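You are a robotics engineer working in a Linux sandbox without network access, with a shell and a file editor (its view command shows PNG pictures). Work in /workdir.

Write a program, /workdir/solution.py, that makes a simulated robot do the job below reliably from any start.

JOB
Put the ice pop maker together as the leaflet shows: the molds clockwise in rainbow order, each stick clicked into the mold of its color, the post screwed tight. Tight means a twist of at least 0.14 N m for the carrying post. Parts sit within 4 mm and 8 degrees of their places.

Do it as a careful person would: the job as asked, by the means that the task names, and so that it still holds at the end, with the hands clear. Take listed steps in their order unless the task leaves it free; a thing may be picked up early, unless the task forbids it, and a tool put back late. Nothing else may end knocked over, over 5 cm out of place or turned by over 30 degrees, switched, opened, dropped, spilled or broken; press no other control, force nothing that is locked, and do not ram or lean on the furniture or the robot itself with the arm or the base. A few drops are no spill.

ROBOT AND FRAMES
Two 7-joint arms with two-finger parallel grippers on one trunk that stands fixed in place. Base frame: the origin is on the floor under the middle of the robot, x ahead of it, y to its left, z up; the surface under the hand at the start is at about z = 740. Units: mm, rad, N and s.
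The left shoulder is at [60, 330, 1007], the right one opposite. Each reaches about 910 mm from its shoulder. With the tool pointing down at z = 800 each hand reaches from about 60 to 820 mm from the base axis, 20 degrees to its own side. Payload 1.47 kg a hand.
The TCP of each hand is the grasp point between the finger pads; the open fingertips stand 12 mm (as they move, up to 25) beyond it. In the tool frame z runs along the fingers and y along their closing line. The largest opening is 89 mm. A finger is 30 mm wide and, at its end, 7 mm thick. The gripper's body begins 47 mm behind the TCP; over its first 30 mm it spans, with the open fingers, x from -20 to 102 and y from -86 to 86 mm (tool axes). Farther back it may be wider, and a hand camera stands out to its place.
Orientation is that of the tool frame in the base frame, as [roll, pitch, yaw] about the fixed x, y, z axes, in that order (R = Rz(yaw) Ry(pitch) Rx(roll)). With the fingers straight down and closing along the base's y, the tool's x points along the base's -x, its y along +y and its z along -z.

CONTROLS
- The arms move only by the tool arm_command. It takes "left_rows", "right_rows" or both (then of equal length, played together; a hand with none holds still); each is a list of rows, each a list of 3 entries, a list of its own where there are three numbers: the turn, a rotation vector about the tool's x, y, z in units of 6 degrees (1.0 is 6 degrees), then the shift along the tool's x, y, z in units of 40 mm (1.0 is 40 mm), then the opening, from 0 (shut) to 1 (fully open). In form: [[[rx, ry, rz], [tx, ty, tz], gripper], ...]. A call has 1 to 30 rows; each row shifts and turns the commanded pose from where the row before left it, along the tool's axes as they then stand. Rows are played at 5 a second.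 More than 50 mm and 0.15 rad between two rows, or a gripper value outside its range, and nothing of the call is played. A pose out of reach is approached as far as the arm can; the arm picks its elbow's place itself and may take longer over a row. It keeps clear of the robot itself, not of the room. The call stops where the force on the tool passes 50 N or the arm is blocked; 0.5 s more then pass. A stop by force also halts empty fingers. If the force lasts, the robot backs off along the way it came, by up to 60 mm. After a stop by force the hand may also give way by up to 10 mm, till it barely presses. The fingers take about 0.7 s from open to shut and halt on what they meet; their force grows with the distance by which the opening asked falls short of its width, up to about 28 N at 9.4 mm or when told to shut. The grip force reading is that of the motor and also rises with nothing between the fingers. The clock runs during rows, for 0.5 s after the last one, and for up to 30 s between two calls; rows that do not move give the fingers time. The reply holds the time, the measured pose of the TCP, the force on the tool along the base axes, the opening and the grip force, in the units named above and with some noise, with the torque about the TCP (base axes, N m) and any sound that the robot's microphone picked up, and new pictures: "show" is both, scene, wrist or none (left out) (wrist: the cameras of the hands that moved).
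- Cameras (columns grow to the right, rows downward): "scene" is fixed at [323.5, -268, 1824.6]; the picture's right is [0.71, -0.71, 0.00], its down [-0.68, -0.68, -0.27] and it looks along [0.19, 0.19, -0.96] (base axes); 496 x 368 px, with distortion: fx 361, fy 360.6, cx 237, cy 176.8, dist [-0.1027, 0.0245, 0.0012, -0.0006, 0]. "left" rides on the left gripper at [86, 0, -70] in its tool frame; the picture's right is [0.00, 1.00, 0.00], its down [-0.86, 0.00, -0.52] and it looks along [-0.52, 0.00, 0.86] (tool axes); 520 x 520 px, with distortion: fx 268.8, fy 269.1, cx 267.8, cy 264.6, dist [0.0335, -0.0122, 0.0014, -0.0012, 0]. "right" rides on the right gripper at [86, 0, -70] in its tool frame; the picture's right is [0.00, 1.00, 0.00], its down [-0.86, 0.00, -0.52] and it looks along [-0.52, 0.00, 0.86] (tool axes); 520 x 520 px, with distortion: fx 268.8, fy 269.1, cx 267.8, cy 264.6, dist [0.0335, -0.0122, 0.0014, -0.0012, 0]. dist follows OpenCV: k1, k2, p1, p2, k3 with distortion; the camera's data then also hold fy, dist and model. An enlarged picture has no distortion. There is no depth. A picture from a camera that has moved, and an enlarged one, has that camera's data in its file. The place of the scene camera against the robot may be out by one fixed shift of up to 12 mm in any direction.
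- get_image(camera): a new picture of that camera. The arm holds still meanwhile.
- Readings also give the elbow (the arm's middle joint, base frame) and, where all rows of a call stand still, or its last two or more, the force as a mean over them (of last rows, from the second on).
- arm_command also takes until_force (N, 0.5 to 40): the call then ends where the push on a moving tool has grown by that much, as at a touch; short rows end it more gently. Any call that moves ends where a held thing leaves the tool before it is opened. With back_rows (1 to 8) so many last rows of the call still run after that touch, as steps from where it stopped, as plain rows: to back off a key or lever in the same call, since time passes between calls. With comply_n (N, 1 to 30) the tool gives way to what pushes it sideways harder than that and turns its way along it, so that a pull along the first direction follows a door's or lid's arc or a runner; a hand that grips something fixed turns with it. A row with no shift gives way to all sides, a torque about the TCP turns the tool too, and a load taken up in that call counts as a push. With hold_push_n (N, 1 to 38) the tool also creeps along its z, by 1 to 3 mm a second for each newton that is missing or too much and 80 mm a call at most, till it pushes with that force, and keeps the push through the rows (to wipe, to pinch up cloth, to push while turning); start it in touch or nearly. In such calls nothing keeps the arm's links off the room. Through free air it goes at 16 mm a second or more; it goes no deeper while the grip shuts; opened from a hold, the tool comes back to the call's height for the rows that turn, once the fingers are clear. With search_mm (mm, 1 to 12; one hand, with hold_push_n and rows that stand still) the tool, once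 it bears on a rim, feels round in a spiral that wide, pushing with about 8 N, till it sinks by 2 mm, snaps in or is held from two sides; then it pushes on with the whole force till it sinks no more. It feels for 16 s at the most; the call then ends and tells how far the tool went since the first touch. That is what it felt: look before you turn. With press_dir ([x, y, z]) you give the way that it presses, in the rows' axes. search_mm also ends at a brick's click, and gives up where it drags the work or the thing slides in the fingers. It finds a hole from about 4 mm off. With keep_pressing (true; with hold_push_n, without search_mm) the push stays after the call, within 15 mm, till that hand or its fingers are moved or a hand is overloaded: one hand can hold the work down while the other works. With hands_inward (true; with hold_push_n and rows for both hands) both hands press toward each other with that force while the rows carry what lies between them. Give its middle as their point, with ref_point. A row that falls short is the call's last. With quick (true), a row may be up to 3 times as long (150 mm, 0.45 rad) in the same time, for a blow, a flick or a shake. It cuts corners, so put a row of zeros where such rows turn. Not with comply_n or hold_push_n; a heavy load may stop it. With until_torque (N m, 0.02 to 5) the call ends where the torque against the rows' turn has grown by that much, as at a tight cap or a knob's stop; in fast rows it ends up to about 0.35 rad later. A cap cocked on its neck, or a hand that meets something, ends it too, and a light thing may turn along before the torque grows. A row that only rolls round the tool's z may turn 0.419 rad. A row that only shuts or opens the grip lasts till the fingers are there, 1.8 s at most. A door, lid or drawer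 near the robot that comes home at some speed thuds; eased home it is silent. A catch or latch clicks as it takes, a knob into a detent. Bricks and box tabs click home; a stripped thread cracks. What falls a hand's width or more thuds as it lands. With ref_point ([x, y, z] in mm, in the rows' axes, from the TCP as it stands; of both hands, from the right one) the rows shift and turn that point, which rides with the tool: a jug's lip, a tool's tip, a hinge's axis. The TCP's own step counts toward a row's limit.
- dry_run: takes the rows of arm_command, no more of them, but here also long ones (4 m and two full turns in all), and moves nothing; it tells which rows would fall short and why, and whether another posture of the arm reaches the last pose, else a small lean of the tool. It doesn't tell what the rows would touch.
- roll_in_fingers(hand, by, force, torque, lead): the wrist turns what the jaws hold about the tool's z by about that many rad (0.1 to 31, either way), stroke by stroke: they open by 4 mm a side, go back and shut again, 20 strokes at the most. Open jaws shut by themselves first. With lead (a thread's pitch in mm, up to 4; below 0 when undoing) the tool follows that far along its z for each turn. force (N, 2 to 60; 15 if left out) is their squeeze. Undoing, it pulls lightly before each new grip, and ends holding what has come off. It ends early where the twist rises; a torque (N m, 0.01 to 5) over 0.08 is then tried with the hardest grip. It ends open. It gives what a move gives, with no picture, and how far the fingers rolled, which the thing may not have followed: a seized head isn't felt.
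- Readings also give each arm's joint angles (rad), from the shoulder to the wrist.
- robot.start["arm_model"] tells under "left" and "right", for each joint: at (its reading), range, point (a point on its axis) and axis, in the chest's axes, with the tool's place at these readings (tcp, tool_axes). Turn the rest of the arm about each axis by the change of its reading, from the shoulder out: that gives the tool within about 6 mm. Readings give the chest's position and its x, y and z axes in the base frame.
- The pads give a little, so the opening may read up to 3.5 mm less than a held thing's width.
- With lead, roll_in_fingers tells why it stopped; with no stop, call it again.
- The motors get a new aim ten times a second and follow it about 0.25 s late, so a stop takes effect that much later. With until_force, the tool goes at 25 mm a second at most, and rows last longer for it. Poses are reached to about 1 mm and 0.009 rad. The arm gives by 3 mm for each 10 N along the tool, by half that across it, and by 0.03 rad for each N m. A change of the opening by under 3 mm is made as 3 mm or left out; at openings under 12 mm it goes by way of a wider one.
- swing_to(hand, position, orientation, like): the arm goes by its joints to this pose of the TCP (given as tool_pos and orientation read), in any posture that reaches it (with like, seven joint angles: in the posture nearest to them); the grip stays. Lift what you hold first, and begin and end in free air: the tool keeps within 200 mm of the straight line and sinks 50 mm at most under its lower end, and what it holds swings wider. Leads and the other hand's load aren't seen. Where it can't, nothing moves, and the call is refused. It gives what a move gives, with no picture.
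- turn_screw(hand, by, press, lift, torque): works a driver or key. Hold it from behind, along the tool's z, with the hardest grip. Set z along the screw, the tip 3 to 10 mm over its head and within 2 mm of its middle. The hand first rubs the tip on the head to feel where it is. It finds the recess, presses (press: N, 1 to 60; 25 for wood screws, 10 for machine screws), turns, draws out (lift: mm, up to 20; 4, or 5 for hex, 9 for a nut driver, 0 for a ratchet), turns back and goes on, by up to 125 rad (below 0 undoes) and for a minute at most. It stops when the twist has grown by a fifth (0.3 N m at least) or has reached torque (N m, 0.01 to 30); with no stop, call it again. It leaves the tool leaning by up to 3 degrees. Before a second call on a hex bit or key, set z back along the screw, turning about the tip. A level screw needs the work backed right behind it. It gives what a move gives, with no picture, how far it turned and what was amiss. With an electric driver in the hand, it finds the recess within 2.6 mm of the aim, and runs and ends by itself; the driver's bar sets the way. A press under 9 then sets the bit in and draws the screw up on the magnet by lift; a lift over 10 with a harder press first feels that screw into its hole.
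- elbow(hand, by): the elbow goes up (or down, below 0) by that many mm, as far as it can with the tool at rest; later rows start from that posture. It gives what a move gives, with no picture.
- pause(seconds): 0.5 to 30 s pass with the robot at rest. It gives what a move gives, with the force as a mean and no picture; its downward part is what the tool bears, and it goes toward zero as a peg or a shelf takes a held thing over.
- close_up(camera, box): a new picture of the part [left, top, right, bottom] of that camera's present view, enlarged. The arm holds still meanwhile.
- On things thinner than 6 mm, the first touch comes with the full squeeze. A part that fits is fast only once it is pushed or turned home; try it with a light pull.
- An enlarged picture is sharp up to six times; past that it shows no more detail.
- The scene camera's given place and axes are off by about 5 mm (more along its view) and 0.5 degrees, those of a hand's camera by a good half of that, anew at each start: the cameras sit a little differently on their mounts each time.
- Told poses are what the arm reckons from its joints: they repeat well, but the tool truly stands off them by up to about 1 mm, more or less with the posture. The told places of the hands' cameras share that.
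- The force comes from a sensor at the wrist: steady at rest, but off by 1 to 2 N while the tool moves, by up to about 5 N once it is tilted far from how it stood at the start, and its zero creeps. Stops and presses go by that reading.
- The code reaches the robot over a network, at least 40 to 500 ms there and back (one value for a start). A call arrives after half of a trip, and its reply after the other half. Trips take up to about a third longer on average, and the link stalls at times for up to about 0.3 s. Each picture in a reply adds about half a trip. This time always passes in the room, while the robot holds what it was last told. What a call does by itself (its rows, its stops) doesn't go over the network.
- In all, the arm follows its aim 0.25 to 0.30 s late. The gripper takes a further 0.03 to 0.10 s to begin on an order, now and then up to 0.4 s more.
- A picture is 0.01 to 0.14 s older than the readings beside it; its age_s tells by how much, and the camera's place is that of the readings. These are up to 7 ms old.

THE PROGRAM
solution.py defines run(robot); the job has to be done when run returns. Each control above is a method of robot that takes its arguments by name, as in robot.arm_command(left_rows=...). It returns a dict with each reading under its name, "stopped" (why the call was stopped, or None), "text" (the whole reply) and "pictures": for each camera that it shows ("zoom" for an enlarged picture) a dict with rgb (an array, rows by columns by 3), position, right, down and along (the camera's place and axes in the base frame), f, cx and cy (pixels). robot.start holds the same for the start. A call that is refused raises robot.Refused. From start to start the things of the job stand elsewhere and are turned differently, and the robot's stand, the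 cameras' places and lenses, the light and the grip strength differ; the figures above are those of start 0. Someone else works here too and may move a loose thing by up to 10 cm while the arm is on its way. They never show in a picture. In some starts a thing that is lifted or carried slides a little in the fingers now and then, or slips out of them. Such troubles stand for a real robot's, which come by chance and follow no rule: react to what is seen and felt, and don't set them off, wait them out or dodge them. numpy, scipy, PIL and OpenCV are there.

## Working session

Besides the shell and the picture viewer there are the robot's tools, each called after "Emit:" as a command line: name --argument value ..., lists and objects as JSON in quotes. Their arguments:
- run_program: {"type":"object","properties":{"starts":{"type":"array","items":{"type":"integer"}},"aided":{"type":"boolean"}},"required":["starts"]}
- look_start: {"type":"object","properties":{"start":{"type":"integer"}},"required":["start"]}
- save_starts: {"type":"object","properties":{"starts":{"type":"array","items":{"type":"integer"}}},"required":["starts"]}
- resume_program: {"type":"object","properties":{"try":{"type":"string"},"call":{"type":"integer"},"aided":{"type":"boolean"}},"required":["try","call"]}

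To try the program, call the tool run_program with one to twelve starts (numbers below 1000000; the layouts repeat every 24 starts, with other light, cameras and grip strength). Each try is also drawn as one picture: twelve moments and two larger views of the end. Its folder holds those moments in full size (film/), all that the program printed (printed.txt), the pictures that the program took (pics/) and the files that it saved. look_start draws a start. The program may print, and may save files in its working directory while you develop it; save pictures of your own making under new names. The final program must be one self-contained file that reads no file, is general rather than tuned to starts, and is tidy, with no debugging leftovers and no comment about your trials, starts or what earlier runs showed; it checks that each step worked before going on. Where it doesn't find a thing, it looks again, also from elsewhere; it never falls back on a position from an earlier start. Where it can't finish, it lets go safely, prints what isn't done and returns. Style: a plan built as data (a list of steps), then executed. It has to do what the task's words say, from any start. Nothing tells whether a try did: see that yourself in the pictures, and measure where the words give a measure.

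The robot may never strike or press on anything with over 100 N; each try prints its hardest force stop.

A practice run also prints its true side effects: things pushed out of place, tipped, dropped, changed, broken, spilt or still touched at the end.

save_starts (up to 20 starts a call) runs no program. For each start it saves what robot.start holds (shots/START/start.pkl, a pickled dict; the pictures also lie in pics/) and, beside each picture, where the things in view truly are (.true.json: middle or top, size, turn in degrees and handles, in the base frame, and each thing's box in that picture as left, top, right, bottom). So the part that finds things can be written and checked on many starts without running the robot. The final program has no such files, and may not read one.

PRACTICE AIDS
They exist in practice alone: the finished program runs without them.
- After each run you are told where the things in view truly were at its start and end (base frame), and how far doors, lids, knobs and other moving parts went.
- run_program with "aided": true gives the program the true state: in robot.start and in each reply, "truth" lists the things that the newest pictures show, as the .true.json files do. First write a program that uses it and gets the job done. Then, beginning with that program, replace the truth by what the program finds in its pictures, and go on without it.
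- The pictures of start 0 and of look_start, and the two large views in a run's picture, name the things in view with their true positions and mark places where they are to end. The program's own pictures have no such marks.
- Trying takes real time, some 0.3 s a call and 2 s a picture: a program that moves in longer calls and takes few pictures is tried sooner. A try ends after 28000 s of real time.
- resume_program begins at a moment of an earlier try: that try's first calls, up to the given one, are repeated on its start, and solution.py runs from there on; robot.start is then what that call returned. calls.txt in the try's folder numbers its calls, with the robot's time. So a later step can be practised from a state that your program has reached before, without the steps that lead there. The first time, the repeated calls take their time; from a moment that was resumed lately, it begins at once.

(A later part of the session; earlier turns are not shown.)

```bash
cd /workdir && cat dev/src/20_shapes* dev/src/30_vision*
```

```text
# ---------------------------------------------------------------- the shapes of the things

def rounded(a, b, r, z):
    """The outline of a rounded rectangle with half sizes a and b, at height z."""
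    angles = (np.arange(4)[:, None] + np.linspace(0, 1, 4)).ravel() * np.pi / 2
    signs = np.repeat([(1, 1), (-1, 1), (-1, -1), (1, -1)], 4, axis=0)
    xy = signs * (a - r, b - r) + r * np.column_stack([np.cos(angles), np.sin(angles)])
    return np.column_stack([xy, np.full(len(xy), z)])


def circle(r, z, count=20):
    angles = np.arange(count) * 2 * np.pi / count
    return np.column_stack([r * np.cos(angles), r * np.sin(angles), np.full(count, z)])


def tongue(root, width, thick, z0, z1, r):
    """A flat bar from z0 to a rounded end at z1; widths are half sizes."""
    side = [(root, z0)] + [(width - r + r * np.cos(a), z1 - np.sign(z1 - z0) * r * (1 - np.sin(a)))
                           for a in np.linspace(0, np.pi / 2, 4)]
    return np.array([(i * x, j * thick, z) for x, z in side for i in (1, -1) for j in (1, -1)])


def around(a, b, z0, z1):
    return Boxes.spanning((-a, a, -b, b, z0, z1))


class Shape:
    """solids: convex bodies that make the outline; rims: (ring, +1 if brighter inside, else -1);
    boxes: the room it takes; screens: its own parts that may hide its edges; rests: the ways it can lie;
    sinks: how many of its solids are hidden when it stands in a slot of the rack."""

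    def __init__(self, solids, boxes, rims=(), screens=Boxes(), rests=(), sinks=0):
        self.solids = [np.vstack(rings) for rings in solids]
        self.points = np.vstack(self.solids)
        self.boxes, self.rims, self.screens, self.sinks = boxes, rims, screens, sinks
        self.rests = [turn('x', np.radians(tilt)) @ turn('z', np.radians(spin)) for tilt, spin in rests]
        self.middle = (self.points.min(0) + self.points.max(0)) / 2
        self.span = 2 * np.linalg.norm(self.points - self.middle, axis=1).max()


POCKETS = [turn('z', -k * 2 * np.pi / 5) @ shift(y=59) for k in range(5)]
POCKET_FLOOR, POCKET_TOP, BOSS_TOP, STUD_TOP = 8.0, 34.0, 20.0, 32.0
STICK_IN_MOLD = shift(z=34.5)
POCKET_BOXES = sum((around(25.2, 16.2, POCKET_FLOOR, POCKET_TOP).at(p) for p in POCKETS), Boxes())
STAND = Shape([[circle(87, 2, 72), circle(87, POCKET_FLOOR, 72)]],
              disc(87, 0, POCKET_FLOOR, 6) + POCKET_BOXES + around(11, 11, POCKET_FLOOR, STUD_TOP),
              rims=[(placed(p, rounded(a, b, r, POCKET_TOP - 0.3)), sign) for p in POCKETS
                    for a, b, r, sign in ((25.25, 16.25, 7, 1), (22.7, 13.7, 5.6, -1))],
              screens=POCKET_BOXES.grown(-1))
MOLD = Shape([[rounded(23, 14, 6.5, 40), rounded(20, 10.7, 5.5, -38), rounded(18.5, 9.2, 4, -40)]],
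             around(23, 14, 10, 40) + around(22, 13, -15, 10) + around(21, 11.8, -40, -15),
             rims=[(rounded(20.8, 11.8, 4.5, 40), -1)],
             rests=((0, 0), (180, 0), (87.6, 0), (87.8, 90)))
STICK = Shape([[tongue(7, 7, 1.5, 0, -49.5, 6)], [rounded(19.2, 9.8, 3, -0.5), rounded(19.2, 9.8, 3, 5.5)],
               [rounded(25, 16, 8, 5.5), rounded(25.6, 16.6, 8.5, 13)], [tongue(8, 10.4, 4.7, 5.5, 49.5, 8)]],
              around(7, 1.5, -49.5, 0) + around(19.2, 9.8, -0.5, 5.5) + around(25.5, 12, 5.5, 13)
              + around(21, 16.5, 5.5, 13) + around(10, 5, 13, 49),
              rests=((90, 0), (110, 0), (70, 0), (45, 0), (0, 0), (90, 90), (120, 90), (60, 90)), sinks=2)
POST = Shape([[circle(10.7, -74), circle(10.7, -59), circle(7, -45)], [circle(6.9, -45), circle(6.9, 50)],
              [circle(8, 50), circle(15.8, 54), circle(15.8, 69.5), circle(12.5, 74)]],
             disc(10.5, -74, -52, 2) + disc(7, -52, 52, 3) + disc(16, 52, 74, 3),
             rests=((86, 0),))
TROUGHS = around(104, 15.7, 9, 69).at(shift(y=50)) + around(104, 15.7, 9, 69).at(shift(y=-50))
PLATE = [rounded(120, 100, 10, 2), rounded(120, 100, 10, 9)]
BOARD = Shape([PLATE], around(120, 100, 0, 9))
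RACK = Shape([PLATE], around(120, 100, 0, 9) + TROUGHS, screens=TROUGHS.grown(-1),
             rims=[(rounded(100, 11.6, 0.5, 69) + (0, y, 0), -1) for y in (50, -50)])
LEAFLET = Shape([[np.array([(x, y, z) for x, z in ((0, 1), (1, 0), (142, 265), (143, 264)) for y in (-210, 210)])]],
                Boxes([turn('y', 0.492) @ shift(40, 0, 150)], [(40, 210, 150)]) + Boxes.spanning((0, 195, -210, 210, 0, 4)))


# ---------------------------------------------------------------- seeing

TINTS = {'red': (8, 24, 0.6), 'orange': (61, 13, 0.72), 'yellow': (85, 11, 0.62),
         'green': (126, 24, 0.42), 'blue': (216, 24, 0.4)}
WOOD_TINT = np.array([0.19, 0.31, -0.25])
GLOSS = 0.45  # the worth of an edge without the part's colour, which a glossy side loses when seen at a slant
SHARP = 0.06  # the change of colour, as a share of the brightness, from which on an edge is clear


def step_up(x, width):
    return np.clip(0.5 + x / width, 0, 1)


class Eye:
    """What is known of one hand camera: how it sits on its mount, and what white looks like to it."""

    def __init__(self):
        self.mount = np.eye(4)
        self.white = None


class View:
    """One picture without distortion, with the robot's own parts that may be in the way."""

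    def __init__(self, picture, eye, blind):
        self.eye, self.blind = eye, blind
        self.f, self.centre = picture['f'], np.array([picture['cx'], picture['cy']])
        self.told = frame(picture['along'], picture['right'], picture['position'])
        rgb = np.asarray(picture['rgb'])
        if 'dist' in picture:
            K = np.array([[self.f, 0, self.centre[0]], [0, picture['fy'], self.centre[1]], [0, 0, 1]])
            ideal = np.array([K[0], [0, self.f, self.centre[1]], K[2]])
            grid = cv2.initUndistortRectifyMap(K, np.array(picture['dist']), None, ideal, rgb.shape[1::-1], cv2.CV_32FC1)
            rgb = cv2.remap(rgb, *grid, cv2.INTER_LINEAR, borderMode=cv2.BORDER_REPLICATE)
        self.size = np.array(rgb.shape[1::-1])
        self.smooth = cv2.GaussianBlur(rgb.astype(np.float32), (0, 0), 0.9) + 4
        logs = np.log(self.smooth)
        self.tint = np.dstack([logs[..., 0] - logs[..., 1], logs[..., 1] - logs[..., 2], logs.mean(2)])
        self.cues = {}
        if eye.white is None:
            eye.white = self.wood() - WOOD_TINT

    def wood(self):
        """The middle tint of all that is about as brown as wood."""
        tints = self.tint[::4, ::4].reshape(-1, 3)
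        return np.median(tints[(np.abs(tints[:, :2] - (0.25, 0.42)) < (0.15, 0.22)).all(1)], axis=0)

    @property
    def pose(self):
        return self.told @ self.eye.mount

    def project(self, points):
        T = self.pose
        seen = (points - T[:3, 3]) @ T[:3, :3]
        depth = np.maximum(seen[..., 2], 1)
        return self.centre + self.f * seen[..., :2] / depth[..., None], depth

    def ground(self, pixels, z):
        """Where the rays through the pixels meet the level z."""
        T = self.pose
        rays = np.insert((np.asarray(pixels) - self.centre) / self.f, 2, 1, axis=-1) @ T[:3, :3].T
        return T[:3, 3] + rays * ((z - T[2, 3]) / np.minimum(rays[..., 2:], -0.05))

    def shows(self, points, screens=Boxes()):
        pixels, depth = self.project(points)
        inside = (pixels > 2).all(1) & (pixels < self.size - 3).all(1) & (depth > 20)
        return inside & ~(self.blind + screens).hide(self.pose[:3, 3], points)

    def cue(self, name):
        """How much each pixel looks like the named colour or stuff, from 0 to 1."""
        if name not in self.cues:
            u, v, light = np.moveaxis(self.tint - self.eye.white.astype(np.float32), 2, 0)
            strength = np.hypot(u, v)
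            if name in TINTS:
                hue, spread, least = TINTS[name]
                off = np.abs((np.degrees(np.arctan2(v, u)) - hue + 180) % 360 - 180)
                if name == 'orange':
                    least = least - 0.2 * np.clip(light + 0.5, -0.6, 0.4)
                like = step_up(spread - off, 6) * step_up(strength - least, 0.2)
            elif name == 'wood':
                like = step_up(u + v - 0.28, 0.15) * step_up(0.8 - strength, 0.1) * step_up(0.15 - np.abs(u - 0.55 * v), 0.1)
            elif name == 'board':
                like = step_up(-0.07 - u - v, 0.08) * step_up(0.38 - strength, 0.1) * step_up(0.2 - np.abs(u - v), 0.1)
            elif name == 'white':
                like = step_up(0.17 - strength, 0.12) * step_up(u + v + 0.08, 0.08) * step_up(light + 0.7, 0.3)
            else:
                like = step_up(0.2 - strength, 0.2) * step_up(-0.62 - light, 0.6)
            self.cues[name] = like.astype(np.float32)
        return self.cues[name]


def sample(image, pixels):
    pixels = np.asarray(pixels, np.float32)
    return cv2.remap(image, pixels[..., 0], pixels[..., 1], cv2.INTER_LINEAR, borderMode=cv2.BORDER_REPLICATE)


def hull_of(pixels):
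    return cv2.convexHull(pixels.astype(np.float32), returnPoints=False)[:, 0]


def outline(view, shape, T, screens):
    """The shape's edges that the view should show: points, outward normals in the picture, and rim signs."""
    eye = view.pose[:3, 3]
    facing = T[:3, 2] @ unit(eye - T[:3, 3]) > 0.3
    hulls, rows = [], []
    for body, sign in [(solid, 0) for solid in shape.solids] + list(shape.rims if facing else ()):
        points = placed(T, body)
        pixels, depth = view.project(points)
        order = hull_of(pixels)
        points, pixels = points[order], pixels[order]
        sides = np.roll(pixels, -1, 0) - pixels
        lengths = np.linalg.norm(sides, axis=1) + 1e-6
        normals = sides[:, ::-1] * (1, -1) / lengths[:, None]
        ends = np.cumsum(lengths)
        along = np.arange(0, ends[-1], max(3.0, shape.span / 50 * view.f / depth.mean(), ends[-1] / 300))
        k = np.minimum(np.searchsorted(ends, along, 'right'), len(ends) - 1)
        share = (1 - (ends[k] - along) / lengths[k])[:, None]
        rows.append((points[k] + share * (np.roll(points, -1, 0) - points)[k], normals[k], np.full(len(k), sign)))
        if not sign:
            hulls.append((normals, (normals * pixels).sum(1)))
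    points, normals, signs = (np.concatenate(column) for column in zip(*rows))
    keep = view.shows(points, screens + shape.screens.at(T))
    beyond = view.project(points)[0] + 2 * normals
    for sides, offsets in hulls:
        keep &= (signs != 0) | (beyond @ sides.T > offsets).any(1)
    return points[keep], normals[keep], signs[keep]


def edges(view, shape, cue, T, screens, reach):
    """Seeks the real edges within `reach` mm of the outline.

    Gives the outline's points, the way in which each may be off, by how much, and how clear the edge is."""
    points, normals, signs = outline(view, shape, T, screens)
    if not len(points):
        return points, points, signs, signs
    pixels, depth = view.project(points)
    scale = view.f / depth
    radius = max(2.0, min(reach * scale.mean(), 60.0))
    steps = np.arange(-np.ceil(radius) - 3, np.ceil(radius) + 3.5)
    grid = pixels[:, None] + normals[:, None] * steps[:, None]
    like, rgb = sample(view.cue(cue), grid), sample(view.smooth, grid)
    change, level = rgb[:, 2:-4] - rgb[:, 4:-2], rgb[:, 3:-3].mean(2)
    shade = change.mean(2)
    slope = np.where(signs[:, None] == 0, np.linalg.norm(change - 0.6 * shade[..., None], axis=2) * 1.3,
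                     np.maximum(signs[:, None] * shade, 0))
    inner, outer = (like[:, :-6] + like[:, 1:-5]) / 2, (like[:, 5:-1] + like[:, 6:]) / 2
    glossy = GLOSS * (cue in TINTS) * (1 - np.maximum(inner, outer))
    fitting = np.where(signs[:, None] == 0, np.clip((inner - outer) / 0.4, glossy, 1), 1)
    peak, clear = fitting * slope, fitting * slope ** 2 / (slope ** 2 + (SHARP * level) ** 2)
    steps, rows = steps[3:-3], np.arange(len(points))
    k = np.clip((peak * np.exp(-0.5 * (steps / radius) ** 2)).argmax(1), 1, len(steps) - 2)
    a, b, c = peak[rows, k - 1], peak[rows, k], peak[rows, k + 1]
    off = steps[k] + np.clip(0.5 * (a - c) / np.minimum(a - 2 * b + c, -1e-6), -1, 1)
    ways = np.column_stack([normals, -((pixels - view.centre) * normals).sum(1) / view.f]) @ view.pose[:3, :3].T
    return points, ways, off / scale, clear[rows, k]


def motion(delta):
    return pose(Rot.from_rotvec(delta[3:]).as_matrix(), delta[:3])


def leverage(points, ways, F):
    """How a small shift and turn in the axes of F moves the points along their ways."""
    return np.hstack([ways @ F[:3, :3], np.cross(points - F[:3, 3], ways) @ F[:3, :3]])


FREE = (20, 20, 20, 0.6, 0.6, 0.6)
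ON_TABLE = (30, 30, 0.001, 1e-5, 1e-5, 0.5)
RESTING = (15, 15, 6, 0.001, 0.001, 0.3)


def refine(views, shape, cue, T, screens, reaches, leeway=FREE, axes=None, eye=None):
    """Moves the pose till the outline lies on the pictures' edges, within the leeway along the given axes.

    With an eye, the camera's place on its mount is adjusted too."""
    F = T if axes is None else axes
    stiffness = 3 / np.square(np.r_[leeway, (4, 4, 4, 0.008, 0.008, 0.008) if eye else ()])
    state, start = np.zeros(len(stiffness)), T
    if eye:
        state[6:] = np.r_[eye.mount[:3, 3], Rot.from_matrix(eye.mount[:3, :3]).as_rotvec()]
    for reach in reaches:
        rows = []
        for view in views:
            points, ways, off, clear = edges(view, shape, cue, T, screens, reach)
            J = leverage(points, ways, pose(F[:3, :3], F[:3, 3] + F[:3, :3] @ state[:3]))
            rows.append((np.hstack([J, -leverage(points, ways, view.pose)]) if eye else J, off, clear))
        J, off, clear = (np.concatenate(column) for column in zip(*rows))
        step = np.zeros(len(state))
        for _ in range(4):
            weights = clear / (1 + ((off - J @ step) / max(0.4, reach / 4)) ** 2)
            step = np.linalg.solve(J.T * weights @ J + np.diag(stiffness), J.T @ (weights * off) - stiffness * state)
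        state += step
        T = F @ motion(state[:6]) @ inv(F) @ start
        if eye:
            eye.mount = motion(state[6:])
    return T


def support(views, shape, cue, T, screens, slack=1.0):
    """The share of the outline that lies on real edges; a thing that is mostly hidden gets less."""
    hits = total = 0
    for view in views:
        _, _, off, clear = edges(view, shape, cue, T, screens, 2 * slack)
        pixel = view.project(T[:3, 3])[1] / view.f
        hits += (clear * np.exp(-0.5 * (off / np.hypot(slack, 0.6 * pixel)) ** 2)).sum()
        total += len(off)
    return hits / (total + 12)


def silhouette(view, solids, T, corner, zoom, size):
    mask = np.zeros((size, size), np.uint8)
    for solid in solids:
        pixels = (view.project(placed(T, solid))[0] - corner) * zoom
        cv2.fillConvexPoly(mask, np.round(pixels[hull_of(pixels)] * 8).astype(np.int32), 1, shift=3)
    return mask


def resting(shape, turned, floor):
    """The pose over the origin with this turn in which the shape just touches the floor."""
    return shift(z=floor - placed(turned, shape.points)[:, 2].min()) @ turned


def guesses(view, shape, cue, blob, screens, count):
    """The resting poses that best cover a blob of the picture, as (overlap, pose)."""
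    rows, columns = np.nonzero(blob)
    middle, size = np.array([columns.mean(), rows.mean()]), 64
    zoom = size / (1.5 * shape.span * view.f / view.project(view.ground(middle, TABLE_Z + 30))[1])
    corner = middle - size / 2 / zoom
    cells = corner + np.stack(np.meshgrid(np.arange(size), np.arange(size)), 2) / zoom
    wanted, found = sample(blob * view.cue(cue), cells), []
    for rest, sunk in [(rest, 0) for rest in shape.rests] + [(np.eye(4), shape.sinks)] * (shape.sinks > 0):
        height = resting(shape, rest, TABLE_Z + 6)[2, 3]
        level = max(height, TABLE_Z + 72 * (sunk > 0))
        known = view.shows(view.ground(cells.reshape(-1, 2), level), screens).reshape(size, size)
        for yaw in np.arange(0, 2 * np.pi, np.pi / 12)[:12 if abs(rest[2, 2]) > 0.99 else None]:
            T = shift(*view.ground(middle, height + 7 * (sunk > 0))) @ turn('z', yaw) @ rest
            moments = cv2.moments(silhouette(view, shape.solids[sunk:], T, corner, zoom, size), True)
            seen = corner + np.array([moments['m10'], moments['m01']]) / max(moments['m00'], 1) / zoom
            T[:3, 3] = view.ground(2 * middle - seen, T[2, 3])
            mask = silhouette(view, shape.solids[sunk:], T, corner, zoom, size)
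            found.append(((mask * wanted).sum() / (np.maximum(mask * known, wanted).sum() + 1), T))
    return sorted(found, key=lambda guess: -guess[0])[:count]


def blobs(view, cue, screens, near, within):
    """Patches of the cue's colour that have about the size of a part."""
    mask = cv2.morphologyEx((view.cue(cue) > 0.5).astype(np.uint8), cv2.MORPH_OPEN, np.ones((3, 3), np.uint8))
    mask[rows, columns] = view.shows(view.ground(np.column_stack([columns, rows]), TABLE_Z + 12), screens)
    count, labels, stats, middles = cv2.connectedComponentsWithStats(mask)
    for k in range(1, count):
        spot = view.ground(middles[k], TABLE_Z + 25)
        area = stats[k, cv2.CC_STAT_AREA] * (view.project(spot)[1] / view.f) ** 2
        if 400 < area < 14000 and np.linalg.norm((spot - near)[:2]) < within:
            yield labels == k


def laid_flat(shape, T):
    """The nearest pose in which the shape rests on a level surface, if one is near."""
    ups = np.array([(rest @ turn('z', spin))[2, :3] for rest in shape.rests for spin in (0, np.pi)]) @ T[:3, :3].T
    up = ups[ups[:, 2].argmax()]
    return [pose(Rot.from_rotvec(np.cross(up, UP)).as_matrix() @ T[:3, :3], T[:3, 3])] if up[2] > 0.96 else []


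def settle(views, shape, cue, starts, screens, reaches):
    """Fits a loose part; a pose that rests flat counts a little more. Gives the best (support, pose)."""
    found = []
    for T in starts:
        T = refine(views, shape, cue, T, screens, reaches)
        found.append((support(views, shape, cue, T, screens), T))
        for flat in laid_flat(shape, T):
            flat = refine(views, shape, cue, flat, screens, (4, 3, 2, 2), RESTING, pose(t=flat[:3, 3]))
            found.append((support(views, shape, cue, flat, screens) + 0.04, flat))
    found = [(score, T) for score, T in found if -6 < placed(T, shape.points)[:, 2].min() - TABLE_Z < 95]
    return max(found + [(0.0, None)], key=lambda fit: fit[0])


def lookalikes(T):
    """The pose itself, and the poses end for end and on the other side."""
    level = frame(T[:3, 2], UP + (0.01, 0, 0), T[:3, 3])
    return [T, level @ turn('x', np.pi) @ inv(level) @ T, T @ turn('z', np.pi / 2)]


def search(views, shape, cue, screens, backdrop, near, within):
    """Seeks a mold or stick within a distance of a place. Gives the best (support, pose), or (0, None)."""
    seeds = [guess for view in views for blob in blobs(view, cue, backdrop, near, within)
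             for guess in guesses(view, shape, cue, blob, screens, 4)]
    tried, rough = [], []
    for overlap, T in sorted(seeds, key=lambda seed: -seed[0]):
        if overlap > 0.25 and len(tried) < 12 and all(gap > 8 or angle > 0.2 for gap, angle in (apart(T, U) for U in tried)):
            tried.append(T)
            T = refine(views, shape, cue, T, screens, (14, 10, 6, 4), (20, 20, 10, 0.004, 0.004, 0.3), pose(t=T[:3, 3]))
            rough.append((support(views, shape, cue, T, screens, 2.5), T))
    rough = [T for _, T in sorted(rough, key=lambda fit: -fit[0])[:3]]
    return settle(views, shape, cue, rough + lookalikes(rough[0])[1:] if rough else [], screens, (8, 6, 4, 3, 2))


CELL = 4.0
MAP_X, MAP_Y = np.arange(200, 1100, CELL), np.arange(-800, 800, CELL)
MAP = np.stack(np.meshgrid(MAP_X, MAP_Y, indexing='ij'), 2)


def top_view(views, cue, z, screens=Boxes()):
    """A map of the cue at level z, as a mean over the views, and where any of them sees."""
    points = np.insert(MAP, 2, z, axis=2)
    total, seen = np.zeros((2,) + MAP.shape[:2], np.float32)
    for view in views:
        shown = view.shows(points.reshape(-1, 3), screens).reshape(seen.shape)
        total += shown * sample(view.cue(cue), view.project(points)[0])
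        seen += shown
    return total / np.maximum(seen, 1), seen > 0


def stamp(outline_points, yaw, margin):
    """A template of a flat convex outline: +1 inside and -1 in a margin round it, each part scaled to one."""
    reach = int((np.linalg.norm(outline_points[:, :2], axis=1).max() + margin) / CELL) + 1
    inside = np.zeros((2 * reach + 1,) * 2, np.uint8)
    cells = placed(turn('z', yaw), outline_points)[:, 1::-1] / CELL + reach
    cv2.fillConvexPoly(inside, np.round(cells[hull_of(cells)] * 8).astype(np.int32), 1, shift=3)
    rim = (cv2.distanceTransform(1 - inside, cv2.DIST_L2, 3) <= margin / CELL) & (inside == 0)
    return (inside / inside.sum() - rim / rim.sum()).astype(np.float32)


def best_stamps(cue_map, outline_points, yaws, margin, count):
    """The places and yaws at which a flat outline matches a map best, as poses on the table."""
    scores = np.stack([cv2.filter2D(cue_map, -1, stamp(outline_points, yaw, margin), borderType=cv2.BORDER_CONSTANT)
                       for yaw in yaws])
    best, found = scores.max(0), []
    for _ in range(count):
        i, j = np.unravel_index(best.argmax(), best.shape)
        found.append(shift(*MAP[i, j], TABLE_Z) @ turn('z', yaws[scores[:, i, j].argmax()]))
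        best[np.linalg.norm(MAP - MAP[i, j], axis=2) < 50] = -1
    return found


def best_fit(views, shape, cue, starts, screens, reaches, leeway=FREE, slack=1.0):
    """Refines each of the poses and gives the best (support, pose)."""
    poses = [refine(views, shape, cue, T, screens, reaches, leeway) for T in starts]
    return max(((support(views, shape, cue, T, screens, slack), T) for T in poses), key=lambda found: found[0])


def find_stand(views, screens):
    white, _ = top_view(views, 'white', TABLE_Z + POCKET_FLOOR)
    starts = [T @ turn('z', yaw) for T in best_stamps(white, STAND.points, [0], 16, 2)
              for yaw in np.arange(5) * 2 * np.pi / 25]
    return best_fit(views, STAND, 'white', starts, screens, (10, 7, 4, 2), ON_TABLE, 1.5)


def find_boards(views, screens):
    """Gives the (support, pose) of the rack and of the plain board."""
    blue, _ = top_view(views, 'board', TABLE_Z + 9)
    spots = best_stamps(blue, BOARD.points, np.arange(0, np.pi, np.pi / 30), 20, 1)
    blue[np.abs(placed(inv(spots[0]), np.insert(MAP, 2, 0, axis=2))[..., :2] / (150, 130)).max(2) < 1] = 0
    spots += best_stamps(blue, BOARD.points, np.arange(0, np.pi, np.pi / 30), 20, 1)
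    fits = [[best_fit(views, shape, 'board', [T @ turn('z', yaw) for yaw in (0, 0.12, -0.12, np.pi / 2)], screens,
                      (16, 12, 8, 5, 3, 2), ON_TABLE) for shape in (RACK, BOARD)] for T in spots]
    k = int(fits[1][0][0] + fits[0][1][0] > fits[0][0][0] + fits[1][1][0])
    return fits[k][0], fits[1 - k][1]


def find_post(views, screens, near, within):
    dark, _ = top_view(views, 'dark', TABLE_Z + 18)
    dark[np.linalg.norm(MAP - near[:2], axis=2) > within + 75] = 0
    spots = best_stamps(dark, rounded(9, 72, 4, 0), np.arange(0, np.pi, np.pi / 24), 12, 4)
    starts = [T @ shift(z=18) @ turn('x', tilt) for T in spots for tilt in (1.5, -1.5)]
    return best_fit(views, POST, 'dark', starts, screens, (14, 10, 7, 4, 2))


def find_table(views):
    """The far edge (x) and the right edge (y) of the table's wood; walls stand there."""
    wood, seen = top_view(views, 'wood', TABLE_Z)
    wood = wood > 0.5
    rows, columns = (wood.sum(axis) > 0.15 * seen.sum(axis) + 8 for axis in (1, 0))
    return MAP_X[rows].max(), MAP_Y[columns].min()


def find_leaflet(views, screens, far, right):
    white, _ = top_view(views, 'white', TABLE_Z, screens)
    white[(MAP[..., 0] > far - 20) | (MAP[..., 1] < right + 20)] = 0
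    spots = best_stamps(white, rounded(30, 210, 1, 0), np.linspace(-0.4, 0.4, 27), 20, 4)
    return best_fit(views, LEAFLET, 'white', [T @ shift(-30) for T in spots], screens, (30, 20, 12, 6, 3),
                    (60, 60, 1, 0.002, 0.002, 0.3), 2.0)


def find_cloth(views, screens):
    """Strips that cover the checked cloth, where red and white lie finely mixed."""
    for view in views:
        view.cues['cloth'] = step_up(np.minimum(*(cv2.blur(view.cue(cue), (15, 15)) for cue in ('red', 'white'))) - 0.1, 0.06)
    mixed = (top_view(views, 'cloth', TABLE_Z + 15, screens)[0] > 0.3).astype(np.uint8)
    mixed = cv2.morphologyEx(mixed, cv2.MORPH_CLOSE, np.ones((7, 7), np.uint8))
    cells = MAP[cv2.morphologyEx(mixed, cv2.MORPH_OPEN, np.ones((9, 9), np.uint8)) > 0]
    strips = [cells[cells[:, 0] // 16 == k] for k in np.unique(cells[:, 0] // 16)]
    return Boxes.spanning(*[(s[:, 0].min() - 2, s[:, 0].max() + 2, s[:, 1].min(), s[:, 1].max(), TABLE_Z, TABLE_Z + 30)
                            for s in strips])
```

```bash
cd /workdir && cat dev/src/40_motion* dev/src/50_finding*
```

```text
# ---------------------------------------------------------------- moving and looking

# Waypoints beside a pose: how far up, how far back toward the shoulder, and how far the tool leans away from it.
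DETOURS = ((60, 0, 0), (135, 0, 0), (210, 0, 0), (135, 40, 0), (60, 70, 0), (170, 100, 0), (135, 0, 0.5), (200, 0, 0.7))


class Thing:
    """A thing of the job. Its pose is None while it is not known; its seat is its place in the stand's frame."""

    def __init__(self, name, shape, cue):
        self.name, self.shape, self.cue = name, shape, cue
        self.pose = self.seat = None
        self.seated = self.done = False

    @property
    def boxes(self):
        return self.shape.boxes.at(self.pose)

    @property
    def points(self):
        return placed(self.pose, self.shape.points[::5])


class Hand:
    """An arm's state. While it holds a thing, `grip` is the tool's pose in that thing's frame."""

    def __init__(self, start, name):
        self.name, self.side = name, 1 if name == 'left' else -1
        self.chain, self.eye = Chain(start, name), Eye()
        self.held = self.grip = self.width = self.other = None
        self.opening = FULL_GAP
        self.read(start)

    @property
    def rest(self):
        """Where the hand waits; with a load it stays lower and farther in from the table's edge."""
        x, z = (470, 1010) if self.held else (380, 1060)
        return shift(x, self.side * 330, z) @ turn('z', np.pi) @ DOWN

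    def read(self, reply):
        def reading(key):
            return np.array(reply[f'{self.name}_{key}'], float)
        self.pose = pose(Rot.from_euler('xyz', reading('orientation')).as_matrix(), reading('tool_pos'))
        self.joints, self.gap = reading('joint angles'), float(reading('finger_gap'))
        self.force, self.torque = reading('force'), reading('wrist_torque')
        if self.held:
            self.held.pose = self.pose @ inv(self.grip)

    def tool_boxes(self):
        """The gripper and its load, in the tool's frame."""
        return gripper_boxes(self.gap) + (self.held.shape.boxes.at(inv(self.grip)) if self.held else Boxes())

    def arm_boxes(self):
        links = self.chain.links(self.joints)
        return Boxes(links.poses[0], links.halves) + gripper_boxes(self.gap).at(self.pose)

    def resting_boxes(self):
        """The room that the arm takes while it waits, with a margin."""
        links = self.chain.links(self.chain.inverse(self.rest)[0])
        return (Boxes(links.poses[0], links.halves) + gripper_boxes(FULL_GAP).at(self.rest)).grown(30)


class Bench:
    """The robot at its table: what is known to stand there, and how to move and look among it."""

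    def __init__(self, robot):
        self.robot = robot
        self.hands = self.left, self.right = [Hand(robot.start, name) for name in HANDS]
        self.left.other, self.right.other = self.right, self.left
        self.stand, self.post = Thing('stand', STAND, 'white'), Thing('post', POST, 'dark')
        self.molds = [Thing(f'{color} mold', MOLD, color) for color in RAINBOW]
        self.sticks = [Thing(f'{color} stick', STICK, color) for color in RAINBOW]
        self.parts = [self.post] + self.molds + self.sticks
        self.post.seat = shift(z=BOSS_TOP + 74)
        for mold, stick, pocket in zip(self.molds, self.sticks, POCKETS):
            mold.seat = pocket @ shift(z=POCKET_FLOOR + 40)
            stick.seat = mold.seat @ STICK_IN_MOLD
        self.table = Boxes.spanning((270, 1300, -900, 900, TABLE_Z - 100, TABLE_Z))
        self.walls = Boxes.spanning((270, 1300, -900, 900, TABLE_Z, TABLE_Z + 140), (740, 1300, -900, 900, TABLE_Z, 1010),
                                    (-500, 1300, -900, -480, 0, 2000))
        self.plates, self.troughs, self.leaflet, self.cloth = Boxes(), Boxes(), Boxes(), Boxes()
        self.snaps = 0

    def call(self, control, **arguments):
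        reply = getattr(self.robot, control)(**arguments)
        for hand in self.hands:
            if f'{hand.name}_tool_pos' in reply:
                hand.read(reply)
        self.snaps += 'snap' in reply['text'].partition('heard:')[2].partition('\n')[0]
        return reply

    def clutter(self, *but):
        """All that stands up from the table, but for the given things."""
        things = [t.boxes for t in [self.stand] + self.parts if t.pose is not None and t not in but]
        return sum(things, self.troughs + self.leaflet)

    def riders(self):
        return [part for part in self.parts if part.seated]

    def obstacles(self, *but):
        return self.clutter(*but) + self.table + self.plates + self.walls

    def screens(self, thing):
        return self.clutter(thing).grown(-0.5)

    def room(self, hand, q):
        """For postures of an arm, the gap to all round it; the other arm counts as nearer than it is."""
        tool, links = hand.tool_boxes().at(hand.chain.forward(q)[0]), hand.chain.links(q)
        things, arm = self.obstacles(hand.held) + self.cloth, hand.other.arm_boxes()
        return np.min([tool.gap(things), links.gap(things), tool.gap(arm, 45) - 15, links.gap(arm, 60) - 30], axis=0)

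    def ways(self, hand, T, goal):
        """Lists of postures that lead to the goal, the short ones first."""
        def postures(poses):
            q, ok = hand.chain.inverse(np.array(poses))
            return [[posture] for posture in q[ok]] + [[]]
        def raised(P):
            inward = unit((hand.chain.shoulder - P[:3, 3]) * (1, 1, 0))
            return [pose(Rot.from_rotvec(lean * np.cross(UP, inward)).as_matrix() @ P[:3, :3], P[:3, 3] + UP * up + inward * back)
                    for up, back, lean in DETOURS]
        firsts = postures(raised(hand.pose) + [hand.pose @ shift(z=-80), hand.rest])
        lasts = postures(raised(T) + [T @ shift(z=-80), shift(z=80) @ hand.rest])
        turned = [[np.r_[q[0][:6], goal[6]]] for q in firsts[:-1]] + [[np.r_[q[0][:6], hand.joints[6]]] for q in lasts[:-1]]
        ways = [[hand.joints] + a + b + [goal] for a in firsts for b in lasts]
        ways += [[hand.joints] + a + b + [goal] for a, b in zip(firsts[:-1], turned)]
        ways += [[hand.joints] + a + b + [goal] for a, b in zip(turned[len(firsts) - 1:], lasts)]
        return sorted(ways, key=lambda way: np.abs(np.diff(way, axis=0)).max(1).sum() + 0.4 * len(way))

    def is_clear(self, hand, way):
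        """Whether a way keeps its distance; near its ends it may be as tight as these are."""
        q = np.vstack([np.linspace(a, b, int(np.abs(b - a) @ (9, 9, 6, 7, 4, 4, 2) * 2) + 2) for a, b in zip(way, way[1:])])
        room, tool = self.room(hand, q), hand.chain.forward(q)[0][:, :3, 3]
        needed = np.min([room[k] - 2 + 0.1 * np.linalg.norm(tool - tool[k], axis=1) for k in (0, -1)], axis=0)
        return (room > np.minimum(needed, 18)).all()

    def swing(self, hand, goal):
        """Goes by the joints to a posture, in stages where the tool would stray or sink, or one swing is refused."""
        tool = hand.chain.forward(np.linspace(hand.joints, goal, 9))[0]
        path, middle = tool[:, :3, 3], (hand.joints + goal) / 2
        stray = np.linalg.norm(path - np.linspace(path[0], path[-1], 9), axis=1).max()
        if stray < 160 and path[:, 2].min() > min(path[0, 2], path[-1, 2]) - 35:
            try:
                reply = self.call('swing_to', hand=hand.name, position=path[-1].tolist(), like=goal.tolist(),
                                  orientation=Rot.from_matrix(tool[-1, :3, :3]).as_euler('xyz').tolist())
            except self.robot.Refused:
                if np.abs(goal - hand.joints).max() < 0.8:
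                    raise
            else:
                if reply['stopped']:
                    raise Trouble(f"the {hand.name} arm was stopped: {reply['stopped']}")
                return
        self.swing(hand, middle)
        self.swing(hand, goal)

    def travel(self, hand, T):
        """Takes the hand through free air to a pose. Tells whether there was a way."""
        goals, ok = hand.chain.inverse(T)
        ways = self.ways(hand, T, goals[0]) if ok[0] else ()
        for way in itertools.islice((way[1:] for way in ways if self.is_clear(hand, [hand.joints] + way[1:])), 4):
            try:
                for q in way:
                    self.swing(hand, q)
                return True
            except self.robot.Refused:
                continue
        return False

    def go(self, hand, T):
        if not self.travel(hand, T):
            raise Trouble(f'there is no clear way for the {hand.name} hand')

    def withdraw(self, hand):
        """Takes the hand to its rest, and tells whether there was a way."""
        return apart(hand.pose, hand.rest)[0] < 20 or self.travel(hand, hand.rest)

    def park(self, hand):
        """Takes the hand to its rest; the other one makes way if need be."""
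        if not self.withdraw(hand):
            if hand.other.held is not self.stand:
                self.withdraw(hand.other)
            self.go(hand, hand.rest)

    def glide(self, hand, T, stride=30.0, still=0, **options):
        """Moves the tool in a straight line, by at most `stride` mm a row, with some still rows after it."""
        step = inv(hand.pose) @ T
        distance, angle = apart(hand.pose, T)
        count = int(np.clip(np.ceil(max(distance / stride, angle / 0.1)), 1, 30 - still))
        spin = Rot.from_matrix(step[:3, :3]).as_rotvec() / count
        rows = [[(spin / np.radians(6)).tolist(), (Rot.from_rotvec(-k * spin).apply(step[:3, 3]) / count / 40).tolist()]
                for k in range(count)]
        return self.play(hand, rows + [[[0, 0, 0], [0, 0, 0]]] * still, **options)

    def play(self, hand, rows, **options):
        rows = [row + [hand.opening / FULL_GAP] for row in rows]
        return self.call('arm_command', **{f'{hand.name}_rows': rows}, **options)

    def set_fingers(self, hand, opening):
        hand.opening = float(np.clip(opening, 0, FULL_GAP))
        return self.play(hand, [[[0, 0, 0], [0, 0, 0]]] * 2)

    def look(self, hand, focus=None):
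        """A picture of the hand's camera; with points to focus on, an enlarged one of these."""
        if focus is None:
            picture = self.call('get_image', camera=hand.name)['pictures'][hand.name]
        else:
            lens = self.robot.start['pictures'][hand.name]
            seen = placed(inv(hand.pose @ CAMERA), focus)
            pixels = (lens['cx'], lens['cy']) + lens['f'] * seen[:, :2] / np.maximum(seen[:, 2:], 30)
            full = len(lens['rgb'])
            size = int(np.clip(np.ptp(pixels, axis=0).max() + 40, full / 4, full))
            corner = np.clip((pixels.min(0) + pixels.max(0) - size) / 2, 0, full - size).astype(int).tolist()
            picture = self.call('close_up', camera=hand.name, box=corner + [c + size for c in corner])['pictures']['zoom']
        return View(picture, hand.eye, own_screens(hand.gap).at(hand.pose) + hand.other.arm_boxes().grown(1.5))

    def find_view(self, hand, points, distance, earlier, screens, aims=None, rolled=0.15, spread=0.75):
        """Takes the camera to where it adds most to the earlier views of the points. Tells whether it got anywhere.

        New lines of sight count up to the angle `spread`, and so do new rolls of the camera, by the share `rolled`."""
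        if not hand.held and hand.gap < FULL_GAP - 15 and self.room(hand, hand.joints)[0] > 25:
            self.set_fingers(hand, FULL_GAP)
        rays = [-UP] + [(turn('z', a) @ turn('y', tilt))[:3, :3] @ -UP
                        for tilt in np.arange(0.35, spread, 0.35) for a in np.arange(8) * np.pi / 4]
        spots = [frame(ray, (1, 0, 0), aim - distance * ray) for aim in aims or [points.mean(0)] for ray in rays]
        rolls = np.array([turn('z', a) @ turn('x', -0.12) for a in np.arange(8) * np.pi / 4])
        cameras = (np.array(spots)[:, None] @ rolls).reshape(-1, 4, 4)
        tools = cameras @ inv(CAMERA)
        q, ok = hand.chain.inverse(tools)
        if not ok.any():
            return False
        in_view = np.repeat([~screens.hide(spot[:3, 3], points) for spot in spots], len(rolls), axis=0)[ok]
        cameras, tools, q = cameras[ok], tools[ok], q[ok]
        seen = (points - cameras[:, None, :3, 3]) @ cameras[:, :3, :3]
        in_view &= (np.abs(seen[..., :2]).max(2) < 0.85 * seen[..., 2]) & (np.linalg.norm(seen, axis=2) < 1.45 * distance)
        in_view &= ~own_screens(hand.gap).at(inv(CAMERA)).hide(np.zeros(3), seen.reshape(-1, 3)).reshape(in_view.shape)
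        sights = unit(points - cameras[:, None, :3, 3])
        worth = np.full(in_view.shape, 2.0)
        for view in earlier:
            angles = np.linalg.norm(sights - unit(points - view.pose[:3, 3]), axis=2)
            roll = np.linalg.norm(cameras[:, :3, 0] - view.pose[:3, 0], axis=1)[:, None]
            new = (1 - rolled) * np.minimum(angles / spread, 1) + rolled * roll / 2
            worth = np.where(view.shows(points, screens), np.minimum(worth, new), worth)
        gain = (worth * in_view).mean(1)
        for k in np.argsort(0.06 * np.abs(q - hand.joints).max(1) - gain / gain.max(initial=1e-6))[:80]:
            if min(self.room(hand, q[k])[0], hand.tool_boxes().at(tools[k]).gap(screens)[0] - 6) > 22 and self.travel(hand, tools[k]):
                return True
        return False

    def go_to_view(self, hand, points, distance, *more):
        if not any(self.find_view(hand, points, distance + extra, *more) for extra in (0, 70, -40)):
            raise Trouble(f'the {hand.name} camera cannot get a view')


# ---------------------------------------------------------------- finding the things

POOR, FAIR, GOOD = 0.27, 0.36, 0.6  # grades of a fit's support
SLIPS = ([shift(x, 0, z) @ turn('y', a) for x, z in ((0, 0), (9, 0), (-9, 0), (0, 9))
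          for a in (0, 0.15, -0.15, 0.35, -0.35, 0.6, -0.6)] + [turn(axis, a) for axis in 'xz' for a in (0.35, -0.35)])


class Finder(Bench):
    """Finds the things and keeps track of them."""

    def __init__(self, robot):
        super().__init__(robot)
        self.overviews = []

    def scan(self, hand, count):
        """Pictures of the hand's half of the table, from other places than before."""
        self.park(hand.other)
        points = np.array([(x, hand.side * y, TABLE_Z + 20) for x in range(390, 920, 65) for y in range(-30, 570, 65)])
        aims = [np.array([x, hand.side * y, TABLE_Z]) for x in (500, 720) for y in (130, 380)]
        for _ in range(count):
            self.go_to_view(hand, points, 400, self.overviews, self.troughs + self.leaflet, aims)
            self.overviews = self.overviews[-7:] + [self.look(hand)]
        return self.overviews[-count:]

    def adjust_camera(self, hand):
        """Learns from views of the stand how the camera sits and what white is to it."""
        stand, views = self.stand, []
        self.park(hand.other)
        ring = placed(stand.pose, circle(95, 20, 12))
        for distance in (330, 260, 330, 260, 290):
            if self.find_view(hand, ring, distance, views, Boxes(), rolled=0.7):
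                views.append(self.look(hand, ring))
        if len(views) < 3:
            raise Trouble(f'the {hand.name} camera cannot get round the stand')
        middle = placed(stand.pose, circle(30, POCKET_FLOOR))
        hand.eye.white = np.mean([np.median(sample(v.tint, v.project(middle)[0][None])[0], 0) for v in views], 0)
        for view in views + self.overviews:
            view.cues.clear()
        screens = self.screens(stand)
        score, T = find_stand(views, screens)
        T = refine(views, STAND, 'white', T, screens, (6, 4, 3, 2, 1.5), ON_TABLE, eye=hand.eye)
        if support(views, STAND, 'white', T, screens) < 0.5:
            hand.eye.mount = np.eye(4)
            raise Trouble('the stand is not seen clearly')
        self.note_stand(max((T @ turn('z', k * 2 * np.pi / 5) for k in range(5)), key=lambda S: S[0, 1]))

    def find_furniture(self, views):
        """Notes the walls, the boards, the leaflet and the cloth. Gives the boards' poses and the poorest support."""
        far, right = find_table(views)
        (rack_score, rack), (board_score, board) = find_boards(views, Boxes())
        leaflet_score, leaflet = find_leaflet(views, self.stand.boxes.grown(6), far, right)
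        self.plates, self.troughs = BOARD.boxes.at(rack) + BOARD.boxes.at(board), TROUGHS.at(rack)
        self.leaflet = LEAFLET.boxes.at(leaflet)
        self.cloth = find_cloth(views, self.leaflet)
        return rack, board, min(rack_score, board_score, leaflet_score), far, right

    def survey(self):
        """Finds the stand, the furniture and the loose parts."""
        views = joined(self.scan(hand, 4) for hand in self.hands)
        _, self.stand.pose = find_stand(views, Boxes())
        for hand in self.hands[::-1]:
            self.adjust_camera(hand)
        rack, board, score, far, right = self.find_furniture(views)
        if score < POOR:
            views += joined(self.scan(hand, 3) for hand in self.hands)
            rack, board, score, far, right = self.find_furniture(views)
        self.walls = Boxes.spanning((far, far + 100, -900, 900, 0, 2000), (-500, 1300, right - 100, right, 0, 2000))
        for part in self.parts:
            self.seek(part, views, (rack if part in self.sticks else board)[:3, 3], 300)

    def note_stand(self, T):
        self.stand.pose = T
        for hand in self.hands:
            if hand.held is self.stand:
                hand.grip = inv(T) @ hand.pose
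        for part in self.riders():
            part.pose = T @ part.seat

    def seek(self, part, views, near, within):
        """Seeks a loose part in the views and notes its pose if it is found."""
        screens = self.screens(part)
        if part is self.post:
            score, T = find_post(views, screens, near, within)
        else:
            mates = [t.boxes for t in self.parts if t.cue == part.cue and t is not part and t.pose is not None]
            score, T = search(views, part.shape, part.cue, screens, sum(mates, self.leaflet + self.cloth.grown(-8)), near, within)
        if score > FAIR:
            part.pose = T
        return score > FAIR

    def shown(self, thing, view):
        """How well a view bears out the pose that is noted for a thing."""
        return support([view], thing.shape, thing.cue, thing.pose, self.screens(thing), 2.0)

    def notice_changes(self, view):
        """Follows the loose parts that should be in plain sight, but have been moved."""
        for part in self.parts:
            if part.pose is not None and not part.seated and part not in (self.left.held, self.right.held):
                if view.shows(part.points, self.screens(part)).mean() > 0.7 and self.shown(part, view) < POOR:
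                    self.seek(part, [view], part.pose[:3, 3], 140)

    def rediscover(self, part):
        """Seeks a part all over the table, first on the side where it belongs."""
        hand = self.right if part in self.sticks else self.left
        for hand in (hand, hand.other):
            if self.seek(part, self.scan(hand, 3), self.stand.pose[:3, 3], 1000):
                return
        raise Trouble(f'the {part.name} is not to be seen')

    def nearer_hand(self, thing):
        return self.left if thing.pose[1, 3] > 0 else self.right

    def locate(self, part):
        """Looks at a loose part from near by till two views agree well on its pose, or three fairly."""
        views, rivals = [], []
        for _ in range(7):
            if part.pose is None:
                self.rediscover(part)
            hand, screens = self.nearer_hand(part), self.screens(part)
            self.park(hand.other)
            self.go_to_view(hand, part.points, 235, views, screens)
            views.append(self.look(hand, placed(shift(*part.pose[:3, 3]), circle(0.7 * part.shape.span, 0, 8))))
            starts = lookalikes(part.pose)[:1 if len(views) == 1 else 2 if part is self.post else 3]
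            score, T = settle(views, part.shape, part.cue, starts + rivals, screens, (8, 5, 3, 2, 1.5))
            rivals = [T] if score > FAIR else []
            if rivals:
                part.pose = T
            views = [view for view in views if rivals and self.shown(part, view) > FAIR]
            if len(views) >= (2 if score > GOOD else 3):
                return views
            if score < GOOD and not self.seek(part, [self.look(hand)], part.pose[:3, 3], 160) and not rivals:
                part.pose = None
        raise Trouble(f'the {part.name} is not seen clearly')

    def follow_stand(self, views):
        """Fits the stand anew near where it was. Tells whether it is still about there."""
        screens = self.screens(self.stand)
        T = refine(views, STAND, 'white', self.stand.pose, screens, (7, 4, 2, 1.5), (10, 10, 0.001, 1e-5, 1e-5, 0.2))
        there = support(views, STAND, 'white', T, screens) > 0.4
        if there:
            self.note_stand(T)
        return there

    def locate_stand(self, hand):
        """Looks at the stand with an empty hand; if it was moved, finds it and tells its pockets by their molds."""
        views = []
        self.park(hand.other)
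        for _ in range(5):
            ring = placed(self.stand.pose, circle(95, 30, 12))
            self.go_to_view(hand, ring, 300, views, self.clutter(self.stand, *self.parts))
            views.append(self.look(hand, ring))
            if self.follow_stand(views):
                return views
            views = [self.look(hand)]
            score, T = find_stand(views, self.troughs + self.leaflet)
            molds = [mold for mold in self.molds if mold.seated]
            def likeness(S):
                return sum(support(views, MOLD, m.cue, S @ m.seat, Boxes(), 4.0) for m in molds) - 0.01 * apart(S, self.stand.pose)[1]
            if score > 0.25:
                self.note_stand(max((T @ turn('z', k * 2 * np.pi / 5) for k in range(5)), key=likeness))
        raise Trouble('the stand is not seen clearly')

    def measure_grip(self, hand, views):
        """Fits the held part's pose in the fingers, where it may have slid or swung. Tells whether it was seen."""
        part, pads = hand.held, hand.pose @ shift(z=tip_reach(hand.width) - 12)
        screens = self.screens(part)

        def fit(slip, leeway):
            start = pads @ slip @ inv(pads) @ part.pose
            T = refine(views, part.shape, part.cue, start, screens, (6, 4, 3, 2, 1.5, 1), leeway, pads)
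            return support(views, part.shape, part.cue, T, screens), T
        score, T = fit(np.eye(4), (5, 0.8, 5, 0.03, 0.12, 0.06))
        if score < GOOD:
            fits = [fit(slip, (8, 2, 8, 0.15, 0.15, 0.15)) for slip in SLIPS]
            score, T = max([(score, T)] + [(other - 0.06, U) for other, U in fits], key=lambda found: found[0])
        if score > FAIR:
            part.pose, hand.grip = T, inv(T) @ hand.pose
        return score > FAIR

    def place_for(self, part, views):
        """Where a part is to sit. A stick's place goes with its mold, which has some play in its pocket."""
        if part not in self.sticks:
            return self.stand.pose @ part.seat
        mold = self.molds[self.sticks.index(part)]
        screens = self.screens(mold)
        T = refine(views, MOLD, mold.cue, mold.pose, screens, (4, 3, 2, 1.5, 1), (2.5, 2.5, 0.2, 0.005, 0.005, 0.1))
        return T @ STICK_IN_MOLD

    def check_seat(self, part, views):
        """Fits a part that was set in, and tells whether it is home. The post is seated as soon as it stands on its stud."""
        place = self.stand.pose @ part.seat
        leeway = (1, 1, 4, 0.03, 0.03, 0.001) if part is self.post else (2, 2, 3, 0.04, 0.04, 0.1)
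        T = refine(views, part.shape, part.cue, place, self.screens(part), (6, 4, 2, 1.5), leeway)
        distance, angle = apart(T, place)
        upright = support(views, part.shape, part.cue, T, self.screens(part)) > POOR and angle < 0.16
        part.seated = bool(upright and distance < (10 if part is self.post else 5))
        part.pose = place if part.seated else T
        return part.seated and (T - place)[2, 3] < 4
```

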